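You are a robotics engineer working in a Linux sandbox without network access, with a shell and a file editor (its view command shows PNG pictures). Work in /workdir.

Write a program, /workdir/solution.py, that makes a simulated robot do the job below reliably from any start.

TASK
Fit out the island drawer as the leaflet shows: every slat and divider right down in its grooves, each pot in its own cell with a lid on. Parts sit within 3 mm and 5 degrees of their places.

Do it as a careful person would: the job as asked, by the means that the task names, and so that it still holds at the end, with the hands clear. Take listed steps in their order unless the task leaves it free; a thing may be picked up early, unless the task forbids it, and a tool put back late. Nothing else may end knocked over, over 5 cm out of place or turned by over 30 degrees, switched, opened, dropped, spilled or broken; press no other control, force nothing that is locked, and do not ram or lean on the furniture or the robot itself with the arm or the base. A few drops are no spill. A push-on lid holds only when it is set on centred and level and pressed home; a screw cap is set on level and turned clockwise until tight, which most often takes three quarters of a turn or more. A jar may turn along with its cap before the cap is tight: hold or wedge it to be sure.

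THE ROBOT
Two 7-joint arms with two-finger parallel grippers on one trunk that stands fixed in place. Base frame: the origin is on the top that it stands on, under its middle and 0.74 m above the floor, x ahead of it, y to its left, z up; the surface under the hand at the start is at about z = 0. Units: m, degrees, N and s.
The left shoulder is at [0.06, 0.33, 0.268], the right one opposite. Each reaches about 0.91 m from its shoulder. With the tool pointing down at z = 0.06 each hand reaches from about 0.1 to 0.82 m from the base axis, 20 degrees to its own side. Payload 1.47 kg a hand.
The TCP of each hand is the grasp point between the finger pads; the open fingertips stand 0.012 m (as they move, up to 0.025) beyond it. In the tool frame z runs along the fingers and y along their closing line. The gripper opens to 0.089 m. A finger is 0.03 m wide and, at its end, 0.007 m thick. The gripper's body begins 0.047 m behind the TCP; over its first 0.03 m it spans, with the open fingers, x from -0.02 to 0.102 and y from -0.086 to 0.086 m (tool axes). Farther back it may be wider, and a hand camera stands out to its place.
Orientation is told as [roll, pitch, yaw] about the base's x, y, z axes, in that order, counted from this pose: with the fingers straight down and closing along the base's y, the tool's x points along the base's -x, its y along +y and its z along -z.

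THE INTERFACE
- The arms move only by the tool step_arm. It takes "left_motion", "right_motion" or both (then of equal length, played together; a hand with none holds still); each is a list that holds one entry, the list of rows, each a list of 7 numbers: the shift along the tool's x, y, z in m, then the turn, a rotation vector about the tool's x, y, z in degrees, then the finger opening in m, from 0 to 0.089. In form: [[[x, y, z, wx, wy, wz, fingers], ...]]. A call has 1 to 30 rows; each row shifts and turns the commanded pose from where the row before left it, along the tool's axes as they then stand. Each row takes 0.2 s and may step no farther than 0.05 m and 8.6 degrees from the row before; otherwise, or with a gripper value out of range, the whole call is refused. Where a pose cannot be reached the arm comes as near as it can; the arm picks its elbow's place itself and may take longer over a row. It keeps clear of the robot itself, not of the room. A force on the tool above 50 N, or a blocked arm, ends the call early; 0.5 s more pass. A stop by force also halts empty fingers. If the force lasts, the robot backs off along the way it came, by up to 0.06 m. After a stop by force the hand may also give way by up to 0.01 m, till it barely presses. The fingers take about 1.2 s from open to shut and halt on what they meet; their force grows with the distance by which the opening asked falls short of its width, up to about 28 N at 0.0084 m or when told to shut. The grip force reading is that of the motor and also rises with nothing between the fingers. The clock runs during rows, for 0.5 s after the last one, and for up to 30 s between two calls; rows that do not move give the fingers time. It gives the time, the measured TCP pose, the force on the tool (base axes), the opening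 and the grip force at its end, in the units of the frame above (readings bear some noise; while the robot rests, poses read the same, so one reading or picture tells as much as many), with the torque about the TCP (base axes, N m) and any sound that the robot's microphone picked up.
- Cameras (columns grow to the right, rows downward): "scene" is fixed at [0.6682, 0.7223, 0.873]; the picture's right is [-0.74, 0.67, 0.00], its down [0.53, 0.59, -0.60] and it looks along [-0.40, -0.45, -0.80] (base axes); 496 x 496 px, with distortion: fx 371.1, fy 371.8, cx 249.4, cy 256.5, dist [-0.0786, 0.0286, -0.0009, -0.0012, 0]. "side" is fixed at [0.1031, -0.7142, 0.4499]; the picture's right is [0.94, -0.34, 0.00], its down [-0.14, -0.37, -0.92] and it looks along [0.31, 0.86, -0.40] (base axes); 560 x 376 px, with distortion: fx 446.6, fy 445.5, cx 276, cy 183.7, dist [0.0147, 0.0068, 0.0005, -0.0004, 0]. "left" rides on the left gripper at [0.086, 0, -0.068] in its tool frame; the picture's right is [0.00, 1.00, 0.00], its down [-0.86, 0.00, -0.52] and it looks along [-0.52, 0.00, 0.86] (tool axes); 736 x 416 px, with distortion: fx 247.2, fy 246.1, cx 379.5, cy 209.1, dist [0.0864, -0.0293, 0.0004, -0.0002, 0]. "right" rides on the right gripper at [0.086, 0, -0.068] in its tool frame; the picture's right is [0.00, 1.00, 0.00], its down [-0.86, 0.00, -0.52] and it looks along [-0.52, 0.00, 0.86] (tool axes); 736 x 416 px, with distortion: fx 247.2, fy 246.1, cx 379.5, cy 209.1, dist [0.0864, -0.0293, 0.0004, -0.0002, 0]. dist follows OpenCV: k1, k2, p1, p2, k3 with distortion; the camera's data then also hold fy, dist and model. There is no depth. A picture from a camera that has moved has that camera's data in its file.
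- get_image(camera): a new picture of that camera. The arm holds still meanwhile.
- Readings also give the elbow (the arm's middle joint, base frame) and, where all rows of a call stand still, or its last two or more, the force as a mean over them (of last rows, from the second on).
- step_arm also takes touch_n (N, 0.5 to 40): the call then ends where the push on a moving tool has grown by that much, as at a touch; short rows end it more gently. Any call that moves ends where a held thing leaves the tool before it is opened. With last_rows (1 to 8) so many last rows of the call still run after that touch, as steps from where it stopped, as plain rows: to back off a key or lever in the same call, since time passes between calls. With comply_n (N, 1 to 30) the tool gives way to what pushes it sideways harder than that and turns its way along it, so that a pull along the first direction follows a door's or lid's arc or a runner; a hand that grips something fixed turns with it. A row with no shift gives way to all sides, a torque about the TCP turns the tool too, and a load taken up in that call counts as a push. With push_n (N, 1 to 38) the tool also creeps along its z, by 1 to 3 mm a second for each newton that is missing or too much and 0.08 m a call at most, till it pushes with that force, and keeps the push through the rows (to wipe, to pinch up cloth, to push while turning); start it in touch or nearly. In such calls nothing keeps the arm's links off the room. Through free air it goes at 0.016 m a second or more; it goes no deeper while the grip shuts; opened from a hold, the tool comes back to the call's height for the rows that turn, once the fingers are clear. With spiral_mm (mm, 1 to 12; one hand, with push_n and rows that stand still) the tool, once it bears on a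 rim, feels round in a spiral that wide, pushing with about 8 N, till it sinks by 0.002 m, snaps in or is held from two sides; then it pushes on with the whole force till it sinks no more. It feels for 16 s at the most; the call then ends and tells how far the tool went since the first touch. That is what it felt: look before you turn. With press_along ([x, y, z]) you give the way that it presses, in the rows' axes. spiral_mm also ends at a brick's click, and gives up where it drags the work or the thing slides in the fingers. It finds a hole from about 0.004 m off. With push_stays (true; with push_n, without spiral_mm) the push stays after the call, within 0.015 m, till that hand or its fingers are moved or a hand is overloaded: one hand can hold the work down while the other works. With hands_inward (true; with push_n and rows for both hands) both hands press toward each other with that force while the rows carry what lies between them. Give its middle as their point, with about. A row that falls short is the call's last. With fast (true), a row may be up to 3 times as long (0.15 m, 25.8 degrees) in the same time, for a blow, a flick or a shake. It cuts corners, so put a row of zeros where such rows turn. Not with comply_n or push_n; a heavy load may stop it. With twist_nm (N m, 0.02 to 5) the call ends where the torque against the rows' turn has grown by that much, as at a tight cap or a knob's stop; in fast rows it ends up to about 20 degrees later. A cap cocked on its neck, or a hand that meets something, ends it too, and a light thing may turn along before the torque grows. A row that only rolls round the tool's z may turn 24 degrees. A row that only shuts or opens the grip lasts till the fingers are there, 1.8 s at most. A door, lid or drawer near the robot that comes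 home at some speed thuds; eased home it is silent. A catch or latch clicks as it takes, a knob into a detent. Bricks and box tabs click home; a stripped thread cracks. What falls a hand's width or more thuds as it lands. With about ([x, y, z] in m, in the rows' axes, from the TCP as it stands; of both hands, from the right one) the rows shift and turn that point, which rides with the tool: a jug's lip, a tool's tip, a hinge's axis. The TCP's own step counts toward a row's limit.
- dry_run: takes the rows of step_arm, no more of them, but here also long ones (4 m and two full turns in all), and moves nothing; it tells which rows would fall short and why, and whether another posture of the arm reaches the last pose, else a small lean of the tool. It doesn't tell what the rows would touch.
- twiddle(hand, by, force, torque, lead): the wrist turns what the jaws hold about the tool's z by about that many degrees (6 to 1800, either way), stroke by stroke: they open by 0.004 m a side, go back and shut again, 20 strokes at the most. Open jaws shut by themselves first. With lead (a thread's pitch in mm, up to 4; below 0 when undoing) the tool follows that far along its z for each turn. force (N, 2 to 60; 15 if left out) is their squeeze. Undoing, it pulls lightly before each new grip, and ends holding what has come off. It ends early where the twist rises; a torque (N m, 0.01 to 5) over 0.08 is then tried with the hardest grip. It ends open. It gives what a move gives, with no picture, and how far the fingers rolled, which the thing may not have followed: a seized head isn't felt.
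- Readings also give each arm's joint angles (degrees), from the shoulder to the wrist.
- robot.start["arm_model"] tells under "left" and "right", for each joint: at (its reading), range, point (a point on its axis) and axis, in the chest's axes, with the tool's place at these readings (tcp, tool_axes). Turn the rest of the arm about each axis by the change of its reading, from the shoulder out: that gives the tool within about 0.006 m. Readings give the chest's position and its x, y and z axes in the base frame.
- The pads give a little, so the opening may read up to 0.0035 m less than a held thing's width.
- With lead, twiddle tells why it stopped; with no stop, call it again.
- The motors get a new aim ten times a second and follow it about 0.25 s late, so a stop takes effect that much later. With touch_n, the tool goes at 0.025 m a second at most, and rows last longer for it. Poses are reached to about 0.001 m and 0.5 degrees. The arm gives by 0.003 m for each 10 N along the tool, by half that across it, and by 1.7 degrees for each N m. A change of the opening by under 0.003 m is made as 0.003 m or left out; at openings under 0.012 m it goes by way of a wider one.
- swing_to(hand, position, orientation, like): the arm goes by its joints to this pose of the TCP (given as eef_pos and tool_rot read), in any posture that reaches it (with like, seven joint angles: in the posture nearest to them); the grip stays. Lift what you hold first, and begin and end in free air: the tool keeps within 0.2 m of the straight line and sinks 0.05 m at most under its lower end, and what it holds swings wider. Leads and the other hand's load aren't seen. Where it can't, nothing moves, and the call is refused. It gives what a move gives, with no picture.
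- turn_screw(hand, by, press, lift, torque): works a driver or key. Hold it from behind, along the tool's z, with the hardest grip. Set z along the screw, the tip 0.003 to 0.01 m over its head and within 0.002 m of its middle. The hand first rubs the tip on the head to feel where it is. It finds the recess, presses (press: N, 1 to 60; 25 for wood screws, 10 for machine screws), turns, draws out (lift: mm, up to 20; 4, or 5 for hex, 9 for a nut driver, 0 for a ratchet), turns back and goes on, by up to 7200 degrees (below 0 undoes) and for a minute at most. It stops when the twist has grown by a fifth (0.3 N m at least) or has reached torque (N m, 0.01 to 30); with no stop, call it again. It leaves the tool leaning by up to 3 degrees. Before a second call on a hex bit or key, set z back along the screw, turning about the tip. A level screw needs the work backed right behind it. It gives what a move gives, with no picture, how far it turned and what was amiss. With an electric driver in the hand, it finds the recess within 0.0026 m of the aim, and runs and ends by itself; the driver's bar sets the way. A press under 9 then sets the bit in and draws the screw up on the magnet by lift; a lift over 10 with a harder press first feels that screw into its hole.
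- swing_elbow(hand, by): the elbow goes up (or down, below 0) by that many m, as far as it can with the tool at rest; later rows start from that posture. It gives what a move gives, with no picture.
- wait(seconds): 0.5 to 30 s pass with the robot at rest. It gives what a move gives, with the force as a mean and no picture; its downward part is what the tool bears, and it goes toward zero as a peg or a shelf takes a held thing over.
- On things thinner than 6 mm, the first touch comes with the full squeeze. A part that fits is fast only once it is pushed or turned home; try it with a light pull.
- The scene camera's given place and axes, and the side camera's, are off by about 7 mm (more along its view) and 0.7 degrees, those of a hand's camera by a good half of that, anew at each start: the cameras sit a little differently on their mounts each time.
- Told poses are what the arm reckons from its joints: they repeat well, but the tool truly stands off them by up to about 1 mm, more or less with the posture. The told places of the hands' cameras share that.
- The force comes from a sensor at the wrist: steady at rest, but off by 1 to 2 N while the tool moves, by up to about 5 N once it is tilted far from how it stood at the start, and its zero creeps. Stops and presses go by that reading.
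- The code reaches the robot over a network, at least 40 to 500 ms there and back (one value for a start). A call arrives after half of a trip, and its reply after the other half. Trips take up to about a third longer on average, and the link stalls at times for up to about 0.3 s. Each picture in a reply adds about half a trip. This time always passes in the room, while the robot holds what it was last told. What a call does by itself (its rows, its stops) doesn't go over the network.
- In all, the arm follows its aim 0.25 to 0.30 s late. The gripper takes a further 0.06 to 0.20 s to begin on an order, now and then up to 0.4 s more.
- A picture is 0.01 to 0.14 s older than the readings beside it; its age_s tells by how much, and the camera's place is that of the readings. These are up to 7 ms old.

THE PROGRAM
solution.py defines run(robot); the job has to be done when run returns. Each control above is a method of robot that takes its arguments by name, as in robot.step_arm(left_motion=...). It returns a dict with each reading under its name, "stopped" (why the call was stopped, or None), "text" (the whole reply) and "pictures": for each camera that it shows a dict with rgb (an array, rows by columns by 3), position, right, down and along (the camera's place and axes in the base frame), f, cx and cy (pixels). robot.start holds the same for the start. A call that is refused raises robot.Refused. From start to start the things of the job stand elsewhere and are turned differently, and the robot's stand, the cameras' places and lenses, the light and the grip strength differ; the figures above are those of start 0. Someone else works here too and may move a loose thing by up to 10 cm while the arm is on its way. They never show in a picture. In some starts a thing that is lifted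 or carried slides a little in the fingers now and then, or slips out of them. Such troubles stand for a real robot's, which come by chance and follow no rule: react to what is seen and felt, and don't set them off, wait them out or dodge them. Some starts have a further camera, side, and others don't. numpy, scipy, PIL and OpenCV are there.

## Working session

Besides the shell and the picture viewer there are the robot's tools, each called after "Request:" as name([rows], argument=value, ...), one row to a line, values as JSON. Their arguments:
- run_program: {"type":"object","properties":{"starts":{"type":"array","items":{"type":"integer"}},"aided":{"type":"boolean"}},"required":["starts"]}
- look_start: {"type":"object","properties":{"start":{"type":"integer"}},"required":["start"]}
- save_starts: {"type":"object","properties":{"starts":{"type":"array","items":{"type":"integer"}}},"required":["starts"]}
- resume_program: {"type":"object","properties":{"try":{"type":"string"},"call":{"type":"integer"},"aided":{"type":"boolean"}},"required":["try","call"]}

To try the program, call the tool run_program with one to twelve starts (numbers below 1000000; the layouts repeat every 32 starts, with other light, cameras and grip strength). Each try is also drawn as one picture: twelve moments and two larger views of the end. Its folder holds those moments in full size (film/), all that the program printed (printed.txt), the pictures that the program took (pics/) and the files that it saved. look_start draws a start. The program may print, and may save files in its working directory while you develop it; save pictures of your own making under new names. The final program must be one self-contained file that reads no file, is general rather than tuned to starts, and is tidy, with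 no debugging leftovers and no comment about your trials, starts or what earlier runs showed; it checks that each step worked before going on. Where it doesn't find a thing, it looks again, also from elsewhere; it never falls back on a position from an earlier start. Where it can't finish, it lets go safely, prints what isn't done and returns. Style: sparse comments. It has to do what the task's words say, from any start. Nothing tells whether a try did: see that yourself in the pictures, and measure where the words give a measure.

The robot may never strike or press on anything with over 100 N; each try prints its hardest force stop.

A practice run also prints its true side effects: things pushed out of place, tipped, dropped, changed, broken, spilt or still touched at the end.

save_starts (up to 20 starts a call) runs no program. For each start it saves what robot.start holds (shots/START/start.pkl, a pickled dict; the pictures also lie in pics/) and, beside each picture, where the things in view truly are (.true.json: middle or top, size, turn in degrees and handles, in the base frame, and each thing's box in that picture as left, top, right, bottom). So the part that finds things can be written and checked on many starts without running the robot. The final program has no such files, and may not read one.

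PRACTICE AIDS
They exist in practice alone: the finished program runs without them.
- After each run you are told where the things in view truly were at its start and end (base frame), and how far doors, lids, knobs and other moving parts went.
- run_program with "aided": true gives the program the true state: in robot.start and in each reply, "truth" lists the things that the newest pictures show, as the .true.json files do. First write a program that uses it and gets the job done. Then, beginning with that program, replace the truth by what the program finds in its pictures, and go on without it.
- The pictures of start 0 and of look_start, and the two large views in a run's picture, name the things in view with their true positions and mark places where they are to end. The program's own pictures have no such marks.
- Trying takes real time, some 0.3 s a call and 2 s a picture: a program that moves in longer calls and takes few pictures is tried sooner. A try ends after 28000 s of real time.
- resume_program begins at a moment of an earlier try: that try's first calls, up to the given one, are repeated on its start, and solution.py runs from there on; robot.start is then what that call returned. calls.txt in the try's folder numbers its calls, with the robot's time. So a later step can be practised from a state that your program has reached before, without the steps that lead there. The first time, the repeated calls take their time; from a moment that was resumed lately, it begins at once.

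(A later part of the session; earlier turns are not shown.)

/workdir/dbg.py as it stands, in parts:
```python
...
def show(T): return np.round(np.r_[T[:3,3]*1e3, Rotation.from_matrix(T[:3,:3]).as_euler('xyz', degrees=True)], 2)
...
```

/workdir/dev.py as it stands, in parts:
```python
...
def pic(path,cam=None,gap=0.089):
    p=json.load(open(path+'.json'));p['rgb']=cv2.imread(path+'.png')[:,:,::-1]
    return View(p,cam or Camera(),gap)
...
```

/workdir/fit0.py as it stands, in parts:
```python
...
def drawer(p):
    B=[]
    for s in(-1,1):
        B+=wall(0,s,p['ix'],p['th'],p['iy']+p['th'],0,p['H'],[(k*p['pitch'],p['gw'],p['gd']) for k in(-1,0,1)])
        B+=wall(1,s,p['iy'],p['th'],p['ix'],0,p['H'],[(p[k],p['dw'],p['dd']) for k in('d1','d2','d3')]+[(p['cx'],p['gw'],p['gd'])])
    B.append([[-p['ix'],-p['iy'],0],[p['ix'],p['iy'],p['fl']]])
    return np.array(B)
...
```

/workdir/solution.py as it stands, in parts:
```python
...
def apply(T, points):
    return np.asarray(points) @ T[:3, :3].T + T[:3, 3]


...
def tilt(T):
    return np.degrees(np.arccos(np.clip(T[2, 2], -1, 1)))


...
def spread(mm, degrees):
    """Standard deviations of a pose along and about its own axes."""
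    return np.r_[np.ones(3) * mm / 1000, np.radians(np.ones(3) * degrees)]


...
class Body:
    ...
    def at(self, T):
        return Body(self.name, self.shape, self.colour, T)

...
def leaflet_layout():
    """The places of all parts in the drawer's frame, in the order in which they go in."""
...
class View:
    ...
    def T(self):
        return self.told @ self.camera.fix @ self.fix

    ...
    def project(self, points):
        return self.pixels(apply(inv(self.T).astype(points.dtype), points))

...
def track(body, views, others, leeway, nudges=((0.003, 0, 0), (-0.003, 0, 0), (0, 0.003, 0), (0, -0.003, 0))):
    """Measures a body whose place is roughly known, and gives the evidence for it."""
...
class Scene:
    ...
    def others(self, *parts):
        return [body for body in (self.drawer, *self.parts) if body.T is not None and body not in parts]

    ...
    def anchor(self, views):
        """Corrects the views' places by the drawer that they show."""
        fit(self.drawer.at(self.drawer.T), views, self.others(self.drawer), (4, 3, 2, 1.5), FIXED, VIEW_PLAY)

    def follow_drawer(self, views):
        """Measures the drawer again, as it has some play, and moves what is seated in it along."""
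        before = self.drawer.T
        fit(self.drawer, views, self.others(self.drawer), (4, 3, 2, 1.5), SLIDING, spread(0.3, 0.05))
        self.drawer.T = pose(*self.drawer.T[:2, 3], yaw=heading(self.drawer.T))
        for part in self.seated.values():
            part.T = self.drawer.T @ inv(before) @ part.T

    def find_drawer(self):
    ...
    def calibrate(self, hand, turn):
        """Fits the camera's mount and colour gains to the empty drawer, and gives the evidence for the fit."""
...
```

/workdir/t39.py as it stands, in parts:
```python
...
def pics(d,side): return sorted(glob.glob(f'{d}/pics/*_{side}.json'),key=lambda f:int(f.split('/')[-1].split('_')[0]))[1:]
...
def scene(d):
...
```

Request:
run_program(starts=[126,127,128,129,130,131,132,133,134,135,136,137])

```text
start 126: the program ran to its end; ended at 1962 s after 866 calls; force stops 0; side effects: none; picture: runs/031_start126/film.png
truly, at the start (base frame, m): cross slat middle [0.332, 0.577, 0.025], turned 0.0 degrees; grooved slat middle [0.33, 0.485, 0.025], turned 0.0 degrees; grooved slat middle [0.33, 0.531, 0.025], turned -180.0 degrees; grooved slat middle [0.33, 0.623, 0.025], turned 0.0 degrees; walnut divider middle [0.21, 0.015, 0.024], turned 0.0 degrees; walnut divider middle [0.21, -0.027, 0.024], turned 0.0 degrees; walnut divider middle [0.21, -0.069, 0.024], turned 0.0 degrees; walnut divider middle [0.21, -0.111, 0.024], turned 0.0 degrees; walnut divider middle [0.21, -0.153, 0.024], turned 0.0 degrees; blue spice pot middle [0.394, -0.113, 0.027], turned -117.0 degrees; oak pot lid middle [0.304, -0.254, 0.013], turned 176.0 degrees; white spice pot middle [0.31, 0.021, 0.027], turned -100.0 degrees; oak pot lid middle [0.439, -0.226, 0.013], turned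 -106.0 degrees; red spice pot middle [0.397, -0.023, 0.027], turned -100.0 degrees; oak pot lid middle [0.475, 0.005, 0.013], turned -90.0 degrees; yellow spice pot middle [0.311, -0.06, 0.027], turned -90.0 degrees
truly, at the end (base frame, m): cross slat middle [0.383, 0.251, 0.031], turned -90.0 degrees; grooved slat middle [0.32, 0.251, 0.031], turned 0.0 degrees; grooved slat middle [0.321, 0.333, 0.031], turned 0.0 degrees; grooved slat middle [0.32, 0.17, 0.031], turned 0.0 degrees; walnut divider middle [0.233, 0.376, 0.03], turned 90.0 degrees; walnut divider middle [0.281, 0.211, 0.03], turned -89.0 degrees; walnut divider middle [0.331, 0.374, 0.03], turned -90.0 degrees; walnut divider middle [0.33, 0.128, 0.03], turned -90.0 degrees; walnut divider middle [0.232, 0.127, 0.03], turned 90.0 degrees; blue spice pot middle [0.423, 0.375, 0.037], turned -116.0 degrees; oak pot lid middle [0.423, 0.21, 0.07], turned 176.0 degrees; white spice pot middle [0.423, 0.292, 0.037], turned -101.0 degrees; oak pot lid middle [0.423, 0.127, 0.07], turned -105.0 degrees; red spice pot middle [0.423, 0.21, 0.037], turned 169.0 degrees; oak pot lid middle [0.423, 0.375, 0.07], turned -90.0 degrees; yellow spice pot middle [0.423, 0.128, 0.037], turned -93.0 degrees
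divider: it has slid down to the fingertips
yellow pot: it slipped out of the fingers
The drawer is fitted out.

start 127: the program ran to its end; ended at 1524 s after 737 calls; force stops 0; side effects: none; picture: runs/031_start127/film.png
truly, at the start (base frame, m): cross slat middle [0.332, 0.577, 0.025], turned 0.0 degrees; grooved slat middle [0.33, 0.485, 0.025], turned 0.0 degrees; grooved slat middle [0.33, 0.531, 0.025], turned -180.0 degrees; grooved slat middle [0.33, 0.623, 0.025], turned 0.0 degrees; walnut divider middle [0.21, 0.015, 0.024], turned 0.0 degrees; walnut divider middle [0.21, -0.027, 0.024], turned 0.0 degrees; walnut divider middle [0.21, -0.069, 0.024], turned 0.0 degrees; walnut divider middle [0.21, -0.111, 0.024], turned 0.0 degrees; walnut divider middle [0.21, -0.153, 0.024], turned 0.0 degrees; blue spice pot middle [0.39, -0.109, 0.027], turned -103.0 degrees; oak pot lid middle [0.282, -0.217, 0.013], turned 39.0 degrees; white spice pot middle [0.303, 0.003, 0.027], turned -86.0 degrees; oak pot lid middle [0.4, -0.226, 0.013], turned -87.0 degrees; red spice pot middle [0.379, -0.029, 0.027], turned 82.0 degrees; oak pot lid middle [0.533, 0.097, 0.013], turned -83.0 degrees; yellow spice pot middle [0.3, -0.084, 0.027], turned -86.0 degrees
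truly, at the end (base frame, m): cross slat middle [0.383, 0.25, 0.031], turned -90.0 degrees; grooved slat middle [0.32, 0.25, 0.031], turned 0.0 degrees; grooved slat middle [0.32, 0.331, 0.031], turned 0.0 degrees; grooved slat middle [0.32, 0.168, 0.031], turned 0.0 degrees; walnut divider middle [0.232, 0.372, 0.03], turned 90.0 degrees; walnut divider middle [0.33, 0.372, 0.03], turned 90.0 degrees; walnut divider middle [0.331, 0.125, 0.03], turned 90.0 degrees; walnut divider middle [0.281, 0.208, 0.03], turned -90.0 degrees; walnut divider middle [0.232, 0.126, 0.03], turned -90.0 degrees; blue spice pot middle [0.422, 0.373, 0.037], turned -103.0 degrees; oak pot lid middle [0.421, 0.29, 0.07], turned 45.0 degrees; white spice pot middle [0.422, 0.29, 0.037], turned -176.0 degrees; oak pot lid middle [0.422, 0.126, 0.07], turned -87.0 degrees; red spice pot middle [0.421, 0.208, 0.037], turned 81.0 degrees; oak pot lid middle [0.421, 0.373, 0.07], turned -83.0 degrees; yellow spice pot middle [0.422, 0.127, 0.037], turned -86.0 degrees
lid: it slipped out of the fingers
The drawer is fitted out.

start 128: the program ran to its end; ended at 1797 s after 859 calls; force stops 0; side effects: none; picture: runs/031_start128/film.png
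truly, at the start (base frame, m): cross slat middle [0.332, 0.577, 0.025], turned 0.0 degrees; grooved slat middle [0.33, 0.485, 0.025], turned 0.0 degrees; grooved slat middle [0.33, 0.531, 0.025], turned -180.0 degrees; grooved slat middle [0.33, 0.623, 0.025], turned 0.0 degrees; walnut divider middle [0.21, 0.015, 0.024], turned 0.0 degrees; walnut divider middle [0.21, -0.027, 0.024], turned 0.0 degrees; walnut divider middle [0.21, -0.069, 0.024], turned 0.0 degrees; walnut divider middle [0.21, -0.111, 0.024], turned 0.0 degrees; walnut divider middle [0.21, -0.153, 0.024], turned 0.0 degrees; blue spice pot middle [0.399, -0.071, 0.027], turned -95.0 degrees; oak pot lid middle [0.295, -0.253, 0.013], turned -116.0 degrees; white spice pot middle [0.301, 0.028, 0.027], turned -81.0 degrees; oak pot lid middle [0.454, -0.228, 0.013], turned 95.0 degrees; red spice pot middle [0.395, 0.021, 0.027], turned -71.0 degrees; oak pot lid middle [0.493, 0.014, 0.013], turned -94.0 degrees; yellow spice pot middle [0.306, -0.05, 0.027], turned -87.0 degrees
truly, at the end (base frame, m): cross slat middle [0.383, 0.251, 0.031], turned -90.0 degrees; grooved slat middle [0.319, 0.252, 0.031], turned 0.0 degrees; grooved slat middle [0.32, 0.333, 0.031], turned 0.0 degrees; grooved slat middle [0.32, 0.17, 0.031], turned 0.0 degrees; walnut divider middle [0.329, 0.128, 0.03], turned 89.0 degrees; walnut divider middle [0.231, 0.129, 0.03], turned -90.0 degrees; walnut divider middle [0.233, 0.375, 0.03], turned 90.0 degrees; walnut divider middle [0.331, 0.375, 0.03], turned -90.0 degrees; walnut divider middle [0.281, 0.21, 0.03], turned -90.0 degrees; blue spice pot middle [0.422, 0.374, 0.037], turned -95.0 degrees; oak pot lid middle [0.422, 0.293, 0.07], turned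 -116.0 degrees; white spice pot middle [0.422, 0.292, 0.037], turned 9.0 degrees; oak pot lid middle [0.421, 0.129, 0.07], turned 95.0 degrees; red spice pot middle [0.422, 0.211, 0.037], turned -161.0 degrees; oak pot lid middle [0.422, 0.375, 0.07], turned -94.0 degrees; yellow spice pot middle [0.421, 0.128, 0.037], turned -89.0 degrees
divider: it slipped out of the fingers
The drawer is fitted out.

start 129: the program ran to its end; ended at 1683 s after 803 calls; force stops 0; side effects: none; picture: runs/031_start129/film.png
truly, at the start (base frame, m): cross slat middle [0.332, 0.577, 0.025], turned 0.0 degrees; grooved slat middle [0.33, 0.485, 0.025], turned 0.0 degrees; grooved slat middle [0.33, 0.531, 0.025], turned -180.0 degrees; grooved slat middle [0.33, 0.623, 0.025], turned 0.0 degrees; walnut divider middle [0.21, 0.015, 0.024], turned 0.0 degrees; walnut divider middle [0.21, -0.027, 0.024], turned 0.0 degrees; walnut divider middle [0.21, -0.069, 0.024], turned 0.0 degrees; walnut divider middle [0.21, -0.111, 0.024], turned 0.0 degrees; walnut divider middle [0.21, -0.153, 0.024], turned 0.0 degrees; blue spice pot middle [0.471, -0.095, 0.027], turned -56.0 degrees; oak pot lid middle [0.289, -0.218, 0.013], turned 111.0 degrees; white spice pot middle [0.299, 0.012, 0.027], turned -63.0 degrees; oak pot lid middle [0.491, -0.217, 0.013], turned 57.0 degrees; red spice pot middle [0.407, -0.004, 0.027], turned -69.0 degrees; oak pot lid middle [0.491, 0.005, 0.013], turned -15.0 degrees; yellow spice pot middle [0.326, -0.068, 0.027], turned -87.0 degrees
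truly, at the end (base frame, m): cross slat middle [0.383, 0.25, 0.031], turned -90.0 degrees; grooved slat middle [0.321, 0.25, 0.031], turned 0.0 degrees; grooved slat middle [0.321, 0.332, 0.031], turned 0.0 degrees; grooved slat middle [0.32, 0.168, 0.031], turned 0.0 degrees; walnut divider middle [0.232, 0.127, 0.03], turned -90.0 degrees; walnut divider middle [0.33, 0.127, 0.03], turned -90.0 degrees; walnut divider middle [0.232, 0.374, 0.03], turned 90.0 degrees; walnut divider middle [0.331, 0.374, 0.03], turned -90.0 degrees; walnut divider middle [0.281, 0.209, 0.03], turned -90.0 degrees; blue spice pot middle [0.422, 0.372, 0.037], turned 24.0 degrees; oak pot lid middle [0.422, 0.291, 0.07], turned 111.0 degrees; white spice pot middle [0.422, 0.291, 0.037], turned -63.0 degrees; oak pot lid middle [0.422, 0.209, 0.07], turned 57.0 degrees; red spice pot middle [0.423, 0.209, 0.037], turned -69.0 degrees; oak pot lid middle [0.423, 0.372, 0.07], turned -15.0 degrees; yellow spice pot middle [0.422, 0.126, 0.037], turned -87.0 degrees
blue pot: it isn't where it was
blue pot: it won't go in
The drawer is fitted out.

start 130: the program ran to its end; ended at 1547 s after 734 calls; force stops 0; side effects: none; picture: runs/031_start130/film.png
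truly, at the start (base frame, m): cross slat middle [0.332, 0.577, 0.025], turned 0.0 degrees; grooved slat middle [0.33, 0.485, 0.025], turned 0.0 degrees; grooved slat middle [0.33, 0.531, 0.025], turned -180.0 degrees; grooved slat middle [0.33, 0.623, 0.025], turned 0.0 degrees; walnut divider middle [0.21, 0.015, 0.024], turned 0.0 degrees; walnut divider middle [0.21, -0.027, 0.024], turned 0.0 degrees; walnut divider middle [0.21, -0.069, 0.024], turned 0.0 degrees; walnut divider middle [0.21, -0.111, 0.024], turned 0.0 degrees; walnut divider middle [0.21, -0.153, 0.024], turned 0.0 degrees; blue spice pot middle [0.394, -0.111, 0.027], turned -98.0 degrees; oak pot lid middle [0.303, -0.181, 0.013], turned -86.0 degrees; white spice pot middle [0.302, 0.001, 0.027], turned -83.0 degrees; oak pot lid middle [0.364, -0.281, 0.013], turned 133.0 degrees; red spice pot middle [0.401, 0.025, 0.027], turned -89.0 degrees; oak pot lid middle [0.478, 0.007, 0.013], turned -101.0 degrees; yellow spice pot middle [0.298, -0.098, 0.027], turned -89.0 degrees
truly, at the end (base frame, m): cross slat middle [0.384, 0.249, 0.031], turned -90.0 degrees; grooved slat middle [0.32, 0.25, 0.031], turned 0.0 degrees; grooved slat middle [0.321, 0.331, 0.031], turned 0.0 degrees; grooved slat middle [0.321, 0.167, 0.031], turned 0.0 degrees; walnut divider middle [0.233, 0.374, 0.03], turned 90.0 degrees; walnut divider middle [0.232, 0.127, 0.03], turned -90.0 degrees; walnut divider middle [0.331, 0.127, 0.03], turned 90.0 degrees; walnut divider middle [0.331, 0.374, 0.03], turned -90.0 degrees; walnut divider middle [0.281, 0.209, 0.03], turned -90.0 degrees; blue spice pot middle [0.423, 0.373, 0.037], turned -98.0 degrees; oak pot lid middle [0.422, 0.291, 0.07], turned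 -87.0 degrees; white spice pot middle [0.422, 0.291, 0.037], turned -174.0 degrees; oak pot lid middle [0.422, 0.127, 0.07], turned 131.0 degrees; red spice pot middle [0.423, 0.209, 0.037], turned 1.0 degrees; oak pot lid middle [0.424, 0.373, 0.07], turned -102.0 degrees; yellow spice pot middle [0.422, 0.127, 0.037], turned -90.0 degrees
lid: it isn't where it was
The drawer is fitted out.

start 131: the program ran to its end; ended at 1430 s after 682 calls; force stops 0; side effects: none; picture: runs/031_start131/film.png
truly, at the start (base frame, m): cross slat middle [0.332, 0.577, 0.025], turned 0.0 degrees; grooved slat middle [0.33, 0.485, 0.025], turned 0.0 degrees; grooved slat middle [0.33, 0.531, 0.025], turned -180.0 degrees; grooved slat middle [0.378, 0.618, 0.024], turned 6.0 degrees; walnut divider middle [0.21, 0.015, 0.024], turned 0.0 degrees; walnut divider middle [0.21, -0.027, 0.024], turned 0.0 degrees; walnut divider middle [0.21, -0.069, 0.024], turned 0.0 degrees; walnut divider middle [0.21, -0.111, 0.024], turned 0.0 degrees; walnut divider middle [0.21, -0.153, 0.024], turned 0.0 degrees; blue spice pot middle [0.402, -0.11, 0.027], turned -87.0 degrees; oak pot lid middle [0.278, -0.212, 0.013], turned 7.0 degrees; white spice pot middle [0.314, 0.005, 0.027], turned -80.0 degrees; oak pot lid middle [0.54, -0.218, 0.013], turned -100.0 degrees; red spice pot middle [0.393, -0.015, 0.027], turned -80.0 degrees; oak pot lid middle [0.476, -0.002, 0.013], turned -98.0 degrees; yellow spice pot middle [0.308, -0.087, 0.027], turned -101.0 degrees
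truly, at the end (base frame, m): cross slat middle [0.384, 0.25, 0.031], turned -90.0 degrees; grooved slat middle [0.321, 0.249, 0.031], turned 0.0 degrees; grooved slat middle [0.32, 0.332, 0.031], turned 0.0 degrees; grooved slat middle [0.32, 0.167, 0.031], turned 0.0 degrees; walnut divider middle [0.331, 0.372, 0.03], turned -90.0 degrees; walnut divider middle [0.232, 0.373, 0.03], turned 90.0 degrees; walnut divider middle [0.33, 0.127, 0.03], turned 90.0 degrees; walnut divider middle [0.232, 0.126, 0.03], turned -90.0 degrees; walnut divider middle [0.282, 0.208, 0.03], turned -90.0 degrees; blue spice pot middle [0.423, 0.372, 0.037], turned -89.0 degrees; oak pot lid middle [0.423, 0.373, 0.07], turned 8.0 degrees; white spice pot middle [0.422, 0.291, 0.037], turned -79.0 degrees; oak pot lid middle [0.423, 0.127, 0.07], turned -100.0 degrees; red spice pot middle [0.422, 0.208, 0.037], turned -170.0 degrees; oak pot lid middle [0.422, 0.291, 0.07], turned -98.0 degrees; yellow spice pot middle [0.422, 0.127, 0.037], turned -100.0 degrees
The drawer is fitted out.

start 132: the program ran to its end; ended at 1448 s after 717 calls; force stops 0; side effects: none; picture: runs/031_start132/film.png
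truly, at the start (base frame, m): cross slat middle [0.332, 0.577, 0.025], turned 0.0 degrees; grooved slat middle [0.33, 0.485, 0.025], turned 0.0 degrees; grooved slat middle [0.33, 0.531, 0.025], turned -180.0 degrees; grooved slat middle [0.33, 0.623, 0.025], turned 0.0 degrees; walnut divider middle [0.21, 0.015, 0.024], turned 0.0 degrees; walnut divider middle [0.21, -0.027, 0.024], turned 0.0 degrees; walnut divider middle [0.21, -0.069, 0.024], turned 0.0 degrees; walnut divider middle [0.21, -0.111, 0.024], turned 0.0 degrees; walnut divider middle [0.21, -0.153, 0.024], turned 0.0 degrees; blue spice pot middle [0.473, -0.074, 0.027], turned -108.0 degrees; oak pot lid middle [0.373, -0.272, 0.013], turned -28.0 degrees; white spice pot middle [0.297, -0.009, 0.027], turned -89.0 degrees; oak pot lid middle [0.371, -0.185, 0.013], turned 176.0 degrees; red spice pot middle [0.374, 0.005, 0.027], turned -73.0 degrees; oak pot lid middle [0.523, 0.019, 0.013], turned 156.0 degrees; yellow spice pot middle [0.3, -0.105, 0.027], turned -97.0 degrees
truly, at the end (base frame, m): cross slat middle [0.384, 0.25, 0.031], turned 90.0 degrees; grooved slat middle [0.32, 0.25, 0.031], turned 0.0 degrees; grooved slat middle [0.32, 0.332, 0.031], turned 0.0 degrees; grooved slat middle [0.32, 0.168, 0.031], turned 0.0 degrees; walnut divider middle [0.33, 0.127, 0.03], turned -90.0 degrees; walnut divider middle [0.232, 0.374, 0.03], turned 90.0 degrees; walnut divider middle [0.232, 0.127, 0.03], turned 90.0 degrees; walnut divider middle [0.33, 0.373, 0.03], turned -90.0 degrees; walnut divider middle [0.281, 0.21, 0.03], turned 90.0 degrees; blue spice pot middle [0.423, 0.373, 0.037], turned -108.0 degrees; oak pot lid middle [0.424, 0.127, 0.07], turned -28.0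 degrees; white spice pot middle [0.422, 0.292, 0.037], turned -89.0 degrees; oak pot lid middle [0.422, 0.291, 0.07], turned 176.0 degrees; red spice pot middle [0.422, 0.21, 0.037], turned -74.0 degrees; oak pot lid middle [0.423, 0.373, 0.07], turned 155.0 degrees; yellow spice pot middle [0.423, 0.126, 0.037], turned -96.0 degrees
The drawer is fitted out.

start 133: the program ran to its end; ended at 1262 s after 710 calls; force stops 0; side effects: none; picture: runs/031_start133/film.png
truly, at the start (base frame, m): cross slat middle [0.332, 0.577, 0.025], turned 0.0 degrees; grooved slat middle [0.33, 0.485, 0.025], turned 0.0 degrees; grooved slat middle [0.33, 0.531, 0.025], turned -180.0 degrees; grooved slat middle [0.33, 0.623, 0.025], turned 0.0 degrees; walnut divider middle [0.21, 0.015, 0.024], turned 0.0 degrees; walnut divider middle [0.21, -0.027, 0.024], turned 0.0 degrees; walnut divider middle [0.21, -0.069, 0.024], turned 0.0 degrees; walnut divider middle [0.21, -0.111, 0.024], turned 0.0 degrees; walnut divider middle [0.21, -0.153, 0.024], turned 0.0 degrees; blue spice pot middle [0.465, -0.093, 0.027], turned -119.0 degrees; oak pot lid middle [0.283, -0.223, 0.013], turned 117.0 degrees; white spice pot middle [0.294, 0.008, 0.027], turned -82.0 degrees; oak pot lid middle [0.458, -0.181, 0.013], turned -86.0 degrees; red spice pot middle [0.396, 0.022, 0.027], turned 95.0 degrees; oak pot lid middle [0.511, 0.017, 0.013], turned -100.0 degrees; yellow spice pot middle [0.349, -0.076, 0.027], turned -71.0 degrees
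truly, at the end (base frame, m): cross slat middle [0.383, 0.251, 0.031], turned 90.0 degrees; grooved slat middle [0.32, 0.25, 0.031], turned 0.0 degrees; grooved slat middle [0.32, 0.332, 0.031], turned 0.0 degrees; grooved slat middle [0.32, 0.168, 0.031], turned 0.0 degrees; walnut divider middle [0.232, 0.375, 0.03], turned 90.0 degrees; walnut divider middle [0.281, 0.21, 0.03], turned -90.0 degrees; walnut divider middle [0.33, 0.128, 0.03], turned 90.0 degrees; walnut divider middle [0.33, 0.374, 0.03], turned -90.0 degrees; walnut divider middle [0.232, 0.128, 0.03], turned -90.0 degrees; blue spice pot middle [0.422, 0.373, 0.037], turned -119.0 degrees; oak pot lid middle [0.422, 0.291, 0.07], turned 105.0 degrees; white spice pot middle [0.422, 0.292, 0.037], turned -173.0 degrees; oak pot lid middle [0.423, 0.209, 0.07], turned -86.0 degrees; red spice pot middle [0.422, 0.209, 0.037], turned 94.0 degrees; oak pot lid middle [0.422, 0.373, 0.07], turned -101.0 degrees; yellow spice pot middle [0.423, 0.128, 0.037], turned -73.0 degrees
lid: it slipped out of the fingers
The drawer is fitted out.

start 134: the program ran to its end; ended at 1373 s after 742 calls; force stops 0; side effects: none; picture: runs/031_start134/film.png
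truly, at the start (base frame, m): cross slat middle [0.332, 0.577, 0.025], turned 0.0 degrees; grooved slat middle [0.33, 0.485, 0.025], turned 0.0 degrees; grooved slat middle [0.33, 0.531, 0.025], turned -180.0 degrees; grooved slat middle [0.33, 0.623, 0.025], turned 0.0 degrees; walnut divider middle [0.21, 0.015, 0.024], turned 0.0 degrees; walnut divider middle [0.21, -0.027, 0.024], turned 0.0 degrees; walnut divider middle [0.21, -0.069, 0.024], turned 0.0 degrees; walnut divider middle [0.21, -0.111, 0.024], turned 0.0 degrees; walnut divider middle [0.21, -0.153, 0.024], turned 0.0 degrees; blue spice pot middle [0.425, -0.106, 0.027], turned -122.0 degrees; oak pot lid middle [0.271, -0.246, 0.013], turned -168.0 degrees; white spice pot middle [0.301, 0.004, 0.027], turned -95.0 degrees; oak pot lid middle [0.432, -0.243, 0.013], turned 177.0 degrees; red spice pot middle [0.387, 0.018, 0.027], turned -103.0 degrees; oak pot lid middle [0.509, -0.008, 0.013], turned -107.0 degrees; yellow spice pot middle [0.322, -0.108, 0.027], turned -170.0 degrees
truly, at the end (base frame, m): cross slat middle [0.383, 0.251, 0.031], turned -90.0 degrees; grooved slat middle [0.32, 0.251, 0.031], turned 0.0 degrees; grooved slat middle [0.32, 0.333, 0.031], turned 0.0 degrees; grooved slat middle [0.32, 0.169, 0.031], turned 0.0 degrees; walnut divider middle [0.231, 0.128, 0.03], turned -90.0 degrees; walnut divider middle [0.232, 0.374, 0.03], turned 90.0 degrees; walnut divider middle [0.33, 0.129, 0.03], turned 90.0 degrees; walnut divider middle [0.28, 0.211, 0.03], turned -90.0 degrees; walnut divider middle [0.33, 0.373, 0.03], turned 90.0 degrees; blue spice pot middle [0.421, 0.374, 0.037], turned -123.0 degrees; oak pot lid middle [0.422, 0.291, 0.07], turned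 -162.0 degrees; white spice pot middle [0.422, 0.291, 0.037], turned 85.0 degrees; oak pot lid middle [0.421, 0.21, 0.07], turned 178.0 degrees; red spice pot middle [0.422, 0.209, 0.037], turned -103.0 degrees; oak pot lid middle [0.421, 0.373, 0.07], turned -107.0 degrees; yellow spice pot middle [0.421, 0.126, 0.037], turned -165.0 degrees
grooved slat: it slipped out of the fingers
lid: it slipped out of the fingers
The drawer is fitted out.

start 135: the program ran to its end; ended at 1517 s after 843 calls; force stops 0; side effects: none; picture: runs/031_start135/film.png
truly, at the start (base frame, m): cross slat middle [0.332, 0.577, 0.025], turned 0.0 degrees; grooved slat middle [0.33, 0.485, 0.025], turned 0.0 degrees; grooved slat middle [0.33, 0.531, 0.025], turned -180.0 degrees; grooved slat middle [0.33, 0.623, 0.025], turned 0.0 degrees; walnut divider middle [0.21, 0.015, 0.024], turned 0.0 degrees; walnut divider middle [0.21, -0.027, 0.024], turned 0.0 degrees; walnut divider middle [0.21, -0.069, 0.024], turned 0.0 degrees; walnut divider middle [0.21, -0.111, 0.024], turned 0.0 degrees; walnut divider middle [0.21, -0.153, 0.024], turned 0.0 degrees; blue spice pot middle [0.401, -0.088, 0.027], turned -84.0 degrees; oak pot lid middle [0.271, -0.258, 0.013], turned 60.0 degrees; white spice pot middle [0.294, 0.028, 0.027], turned -97.0 degrees; oak pot lid middle [0.451, -0.186, 0.013], turned 94.0 degrees; red spice pot middle [0.394, 0.021, 0.027], turned -113.0 degrees; oak pot lid middle [0.526, 0.01, 0.013], turned -70.0 degrees; yellow spice pot middle [0.292, -0.118, 0.027], turned -94.0 degrees
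truly, at the end (base frame, m): cross slat middle [0.383, 0.25, 0.031], turned -90.0 degrees; grooved slat middle [0.32, 0.25, 0.031], turned 0.0 degrees; grooved slat middle [0.32, 0.332, 0.031], turned 0.0 degrees; grooved slat middle [0.32, 0.168, 0.031], turned 0.0 degrees; walnut divider middle [0.233, 0.126, 0.03], turned -90.0 degrees; walnut divider middle [0.331, 0.126, 0.03], turned -90.0 degrees; walnut divider middle [0.232, 0.373, 0.03], turned 90.0 degrees; walnut divider middle [0.33, 0.374, 0.03], turned -90.0 degrees; walnut divider middle [0.28, 0.208, 0.03], turned -90.0 degrees; blue spice pot middle [0.422, 0.373, 0.037], turned -84.0 degrees; oak pot lid middle [0.422, 0.292, 0.07], turned 64.0 degrees; white spice pot middle [0.423, 0.291, 0.037], turned 172.0 degrees; oak pot lid middle [0.422, 0.209, 0.07], turned 94.0 degrees; red spice pot middle [0.423, 0.209, 0.037], turned -113.0 degrees; oak pot lid middle [0.423, 0.373, 0.07], turned -70.0 degrees; yellow spice pot middle [0.423, 0.127, 0.037], turned -94.0 degrees
divider: it slipped out of the fingers
lid: it isn't where it was
The drawer is fitted out.

start 136: the program ran to its end; ended at 1165 s after 681 calls; force stops 0; side effects: none; picture: runs/031_start136/film.png
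truly, at the start (base frame, m): cross slat middle [0.293, 0.577, 0.025], turned 0.0 degrees; grooved slat middle [0.33, 0.485, 0.025], turned 0.0 degrees; grooved slat middle [0.33, 0.531, 0.025], turned -180.0 degrees; grooved slat middle [0.33, 0.623, 0.025], turned 0.0 degrees; walnut divider middle [0.21, 0.015, 0.024], turned 0.0 degrees; walnut divider middle [0.21, -0.027, 0.024], turned 0.0 degrees; walnut divider middle [0.21, -0.069, 0.024], turned 0.0 degrees; walnut divider middle [0.21, -0.111, 0.024], turned 0.0 degrees; walnut divider middle [0.21, -0.153, 0.024], turned 0.0 degrees; blue spice pot middle [0.394, -0.069, 0.027], turned -78.0 degrees; oak pot lid middle [0.308, -0.214, 0.013], turned -91.0 degrees; white spice pot middle [0.31, 0.003, 0.027], turned -70.0 degrees; oak pot lid middle [0.401, -0.179, 0.013], turned -104.0 degrees; red spice pot middle [0.395, 0.007, 0.027], turned -93.0 degrees; oak pot lid middle [0.48, -0.005, 0.013], turned -94.0 degrees; yellow spice pot middle [0.303, -0.076, 0.027], turned -86.0 degrees
truly, at the end (base frame, m): cross slat middle [0.383, 0.25, 0.031], turned -90.0 degrees; grooved slat middle [0.321, 0.25, 0.031], turned 0.0 degrees; grooved slat middle [0.32, 0.332, 0.031], turned 0.0 degrees; grooved slat middle [0.32, 0.168, 0.031], turned 0.0 degrees; walnut divider middle [0.281, 0.209, 0.03], turned -90.0 degrees; walnut divider middle [0.232, 0.127, 0.03], turned -90.0 degrees; walnut divider middle [0.33, 0.128, 0.03], turned 90.0 degrees; walnut divider middle [0.231, 0.374, 0.03], turned 90.0 degrees; walnut divider middle [0.33, 0.373, 0.03], turned -90.0 degrees; blue spice pot middle [0.422, 0.372, 0.037], turned -77.0 degrees; oak pot lid middle [0.422, 0.373, 0.07], turned -92.0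 degrees; white spice pot middle [0.422, 0.291, 0.037], turned -161.0 degrees; oak pot lid middle [0.422, 0.21, 0.07], turned -104.0 degrees; red spice pot middle [0.422, 0.209, 0.037], turned 88.0 degrees; oak pot lid middle [0.422, 0.292, 0.07], turned -94.0 degrees; yellow spice pot middle [0.423, 0.126, 0.037], turned -88.0 degrees
The drawer is fitted out.

start 137: the program ran to its end; ended at 1189 s after 683 calls; force stops 0; side effects: none; picture: runs/031_start137/film.png
truly, at the start (base frame, m): cross slat middle [0.327, 0.577, 0.025], turned 1.0 degrees; grooved slat middle [0.26, 0.486, 0.024], turned -179.0 degrees; grooved slat middle [0.33, 0.531, 0.025], turned -180.0 degrees; grooved slat middle [0.33, 0.623, 0.025], turned 0.0 degrees; walnut divider middle [0.21, 0.015, 0.024], turned 0.0 degrees; walnut divider middle [0.21, -0.027, 0.024], turned 0.0 degrees; walnut divider middle [0.21, -0.069, 0.024], turned 0.0 degrees; walnut divider middle [0.21, -0.111, 0.024], turned 0.0 degrees; walnut divider middle [0.21, -0.153, 0.024], turned 0.0 degrees; blue spice pot middle [0.405, -0.122, 0.027], turned -72.0 degrees; oak pot lid middle [0.327, -0.228, 0.013], turned -160.0 degrees; white spice pot middle [0.304, -0.01, 0.027], turned -90.0 degrees; oak pot lid middle [0.426, -0.208, 0.013], turned 88.0 degrees; red spice pot middle [0.384, 0.023, 0.027], turned -97.0 degrees; oak pot lid middle [0.523, 0.038, 0.013], turned -72.0 degrees; yellow spice pot middle [0.319, -0.114, 0.027], turned -118.0 degrees
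truly, at the end (base frame, m): cross slat middle [0.383, 0.25, 0.031], turned 90.0 degrees; grooved slat middle [0.319, 0.25, 0.031], turned 0.0 degrees; grooved slat middle [0.32, 0.332, 0.031], turned 0.0 degrees; grooved slat middle [0.32, 0.168, 0.031], turned 0.0 degrees; walnut divider middle [0.232, 0.128, 0.03], turned -90.0 degrees; walnut divider middle [0.232, 0.374, 0.03], turned 90.0 degrees; walnut divider middle [0.329, 0.127, 0.03], turned 90.0 degrees; walnut divider middle [0.33, 0.372, 0.03], turned 90.0 degrees; walnut divider middle [0.28, 0.21, 0.03], turned -90.0 degrees; blue spice pot middle [0.422, 0.374, 0.037], turned -71.0 degrees; oak pot lid middle [0.422, 0.29, 0.07], turned -159.0 degrees; white spice pot middle [0.422, 0.29, 0.037], turned -1.0 degrees; oak pot lid middle [0.421, 0.209, 0.07], turned 88.0 degrees; red spice pot middle [0.421, 0.209, 0.037], turned -8.0 degrees; oak pot lid middle [0.422, 0.374, 0.07], turned -73.0 degrees; yellow spice pot middle [0.421, 0.127, 0.037], turned -119.0 degrees
The drawer is fitted out.
```

```bash
cd /workdir && md5sum solution.py && cat > t44.py <<'E'
from t39 import *
dev.note=lambda *a:None
tiles=[]
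for d in sorted(glob.glob('runs/031_*')):
    j=scene(d); j.find_drawer(); j.calibrate(j.hands[0],0); cam=j.hands[0].camera; T0=j.drawer.T
    j.layout=leaflet_layout(); j.parts=[p.at(T0@p.T) for p in j.layout]; j.seated=dict(zip(j.layout,j.parts))
    V=[pic(f[:-5],cam) for f in pics(d,'left')[-10:]]
    V=[v for v in V if norm((v.tool-T0)[:2,3])<.02][-4:]
    for _ in range(2): j.follow_drawer(V)
    j.anchor(V); out=[]
    for pl in j.layout[13:]:
        p=j.seated[pl]; track(p,V,j.others(p),spread(3,3)); o=inv(j.drawer.T@pl.T)@p.T; out.append((norm(o[:2,3])*1e3,o[2,3]*1e3,tilt(o)))
    out=np.array(out); print(d[-3:],len(V),'drawer moved',fmt(show(inv(T0)@j.drawer.T)[[0,1,5]].round(1)),'lids off',fmt(out[:,0].round(1)),'max z',out[:,1].max().round(1),'tilt',out[:,2].max().round(1))
    v=V[0]; c=v.project(apply(j.drawer.T,[(x,y,.06) for x in(-.15,.15) for y in(-.18,.18)]))
    t=cv2.resize(v.rgb[:,110:650,::-1],(320,246),interpolation=cv2.INTER_AREA); cv2.putText(t,d[-3:],(4,18),0,.6,(0,255,255),2); tiles.append(t)
cv2.imwrite('tmp/end.png',np.vstack([np.hstack(tiles[i:i+4]) for i in(0,4,8)]))
E
OMP_NUM_THREADS=1 python3 t44.py; cat runs/031_*/printed.txt | sort | uniq -c
```

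```text
145aea8ec555e21eda6d2ef6f6d185f1  solution.py
126 4 drawer moved [0.9 1.5 -0] lids off [0.2 0.2 0.6 1.4] max z 0.2 tilt 0.9
127 4 drawer moved [-0 -0.8 -0.1] lids off [1.2 1 0.3 0.4] max z 0.4 tilt 1.6
128 4 drawer moved [-0.3 1.3 -0.4] lids off [1.2 0.6 1.5 1.2] max z 0.9 tilt 0.8
129 4 drawer moved [0.3 0.2 -0] lids off [1.4 0.1 0.8 0.6] max z 0.8 tilt 1.7
130 4 drawer moved [0.8 -0.4 -0.2] lids off [0.3 0.9 1 0.9] max z 0.9 tilt 1.5
131 4 drawer moved [0.5 -0.3 0.1] lids off [0.3 0.5 0.3 0.1] max z 0.7 tilt 1.2
132 4 drawer moved [0.3 0.4 -0] lids off [0.6 0.4 1.3 1.1] max z 0.6 tilt 1.1
133 4 drawer moved [0.1 0.5 0] lids off [0.8 0.5 0.7 0.9] max z 0.5 tilt 1.0
134 4 drawer moved [0.1 0.7 -0] lids off [1.8 0.8 0.8 0.9] max z 0.6 tilt 1.0
135 4 drawer moved [0.3 -0.1 0] lids off [0.7 0.7 0.6 0.3] max z 0.6 tilt 1.0
136 4 drawer moved [0.1 0.1 -0] lids off [0.7 0.7 0.8 0.4] max z 0.7 tilt 1.0
137 4 drawer moved [0 -0 -0] lids off [0.8 1.2 0.9 2] max z 0.5 tilt 1.0
     12 The drawer is fitted out.
      1 blue pot: it isn't where it was
      1 blue pot: it won't go in
      1 divider: it has slid down to the fingertips
      2 divider: it slipped out of the fingers
      1 grooved slat: it slipped out of the fingers
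      2 lid: it isn't where it was
      3 lid: it slipped out of the fingers
      1 yellow pot: it slipped out of the fingers
```

View /workdir/tmp/end.png

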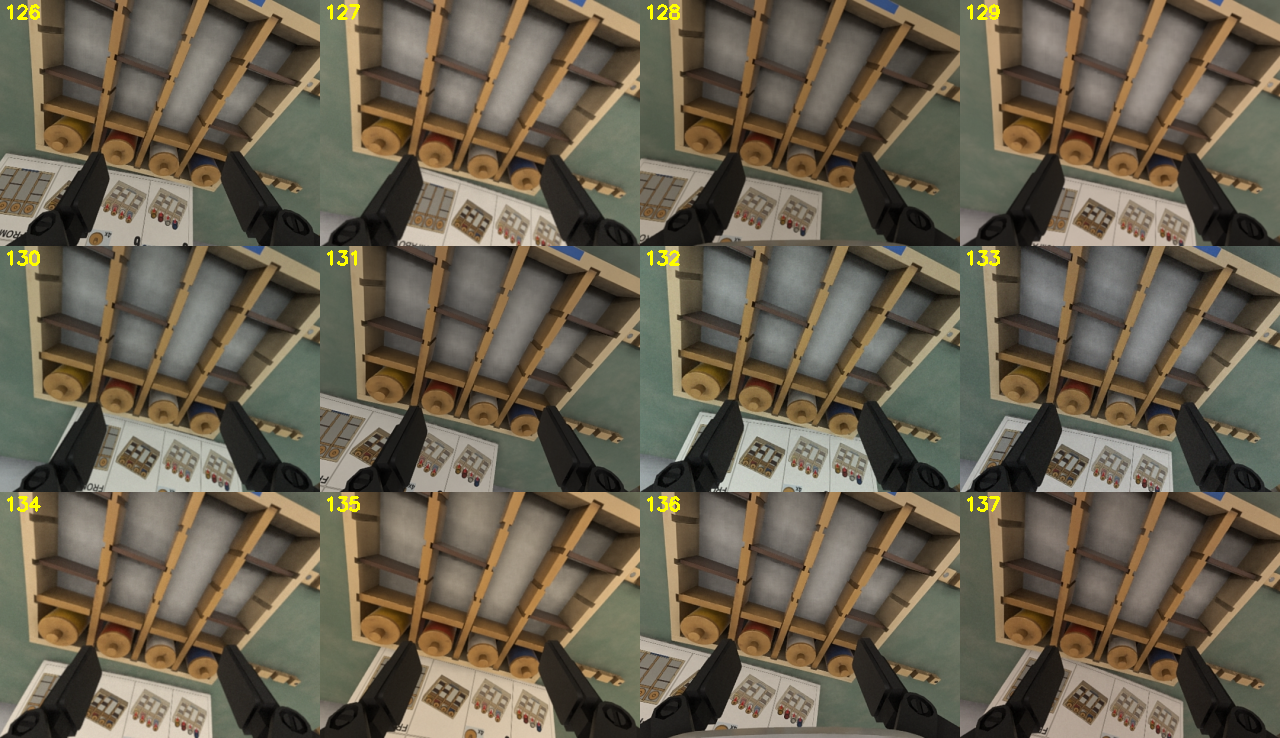

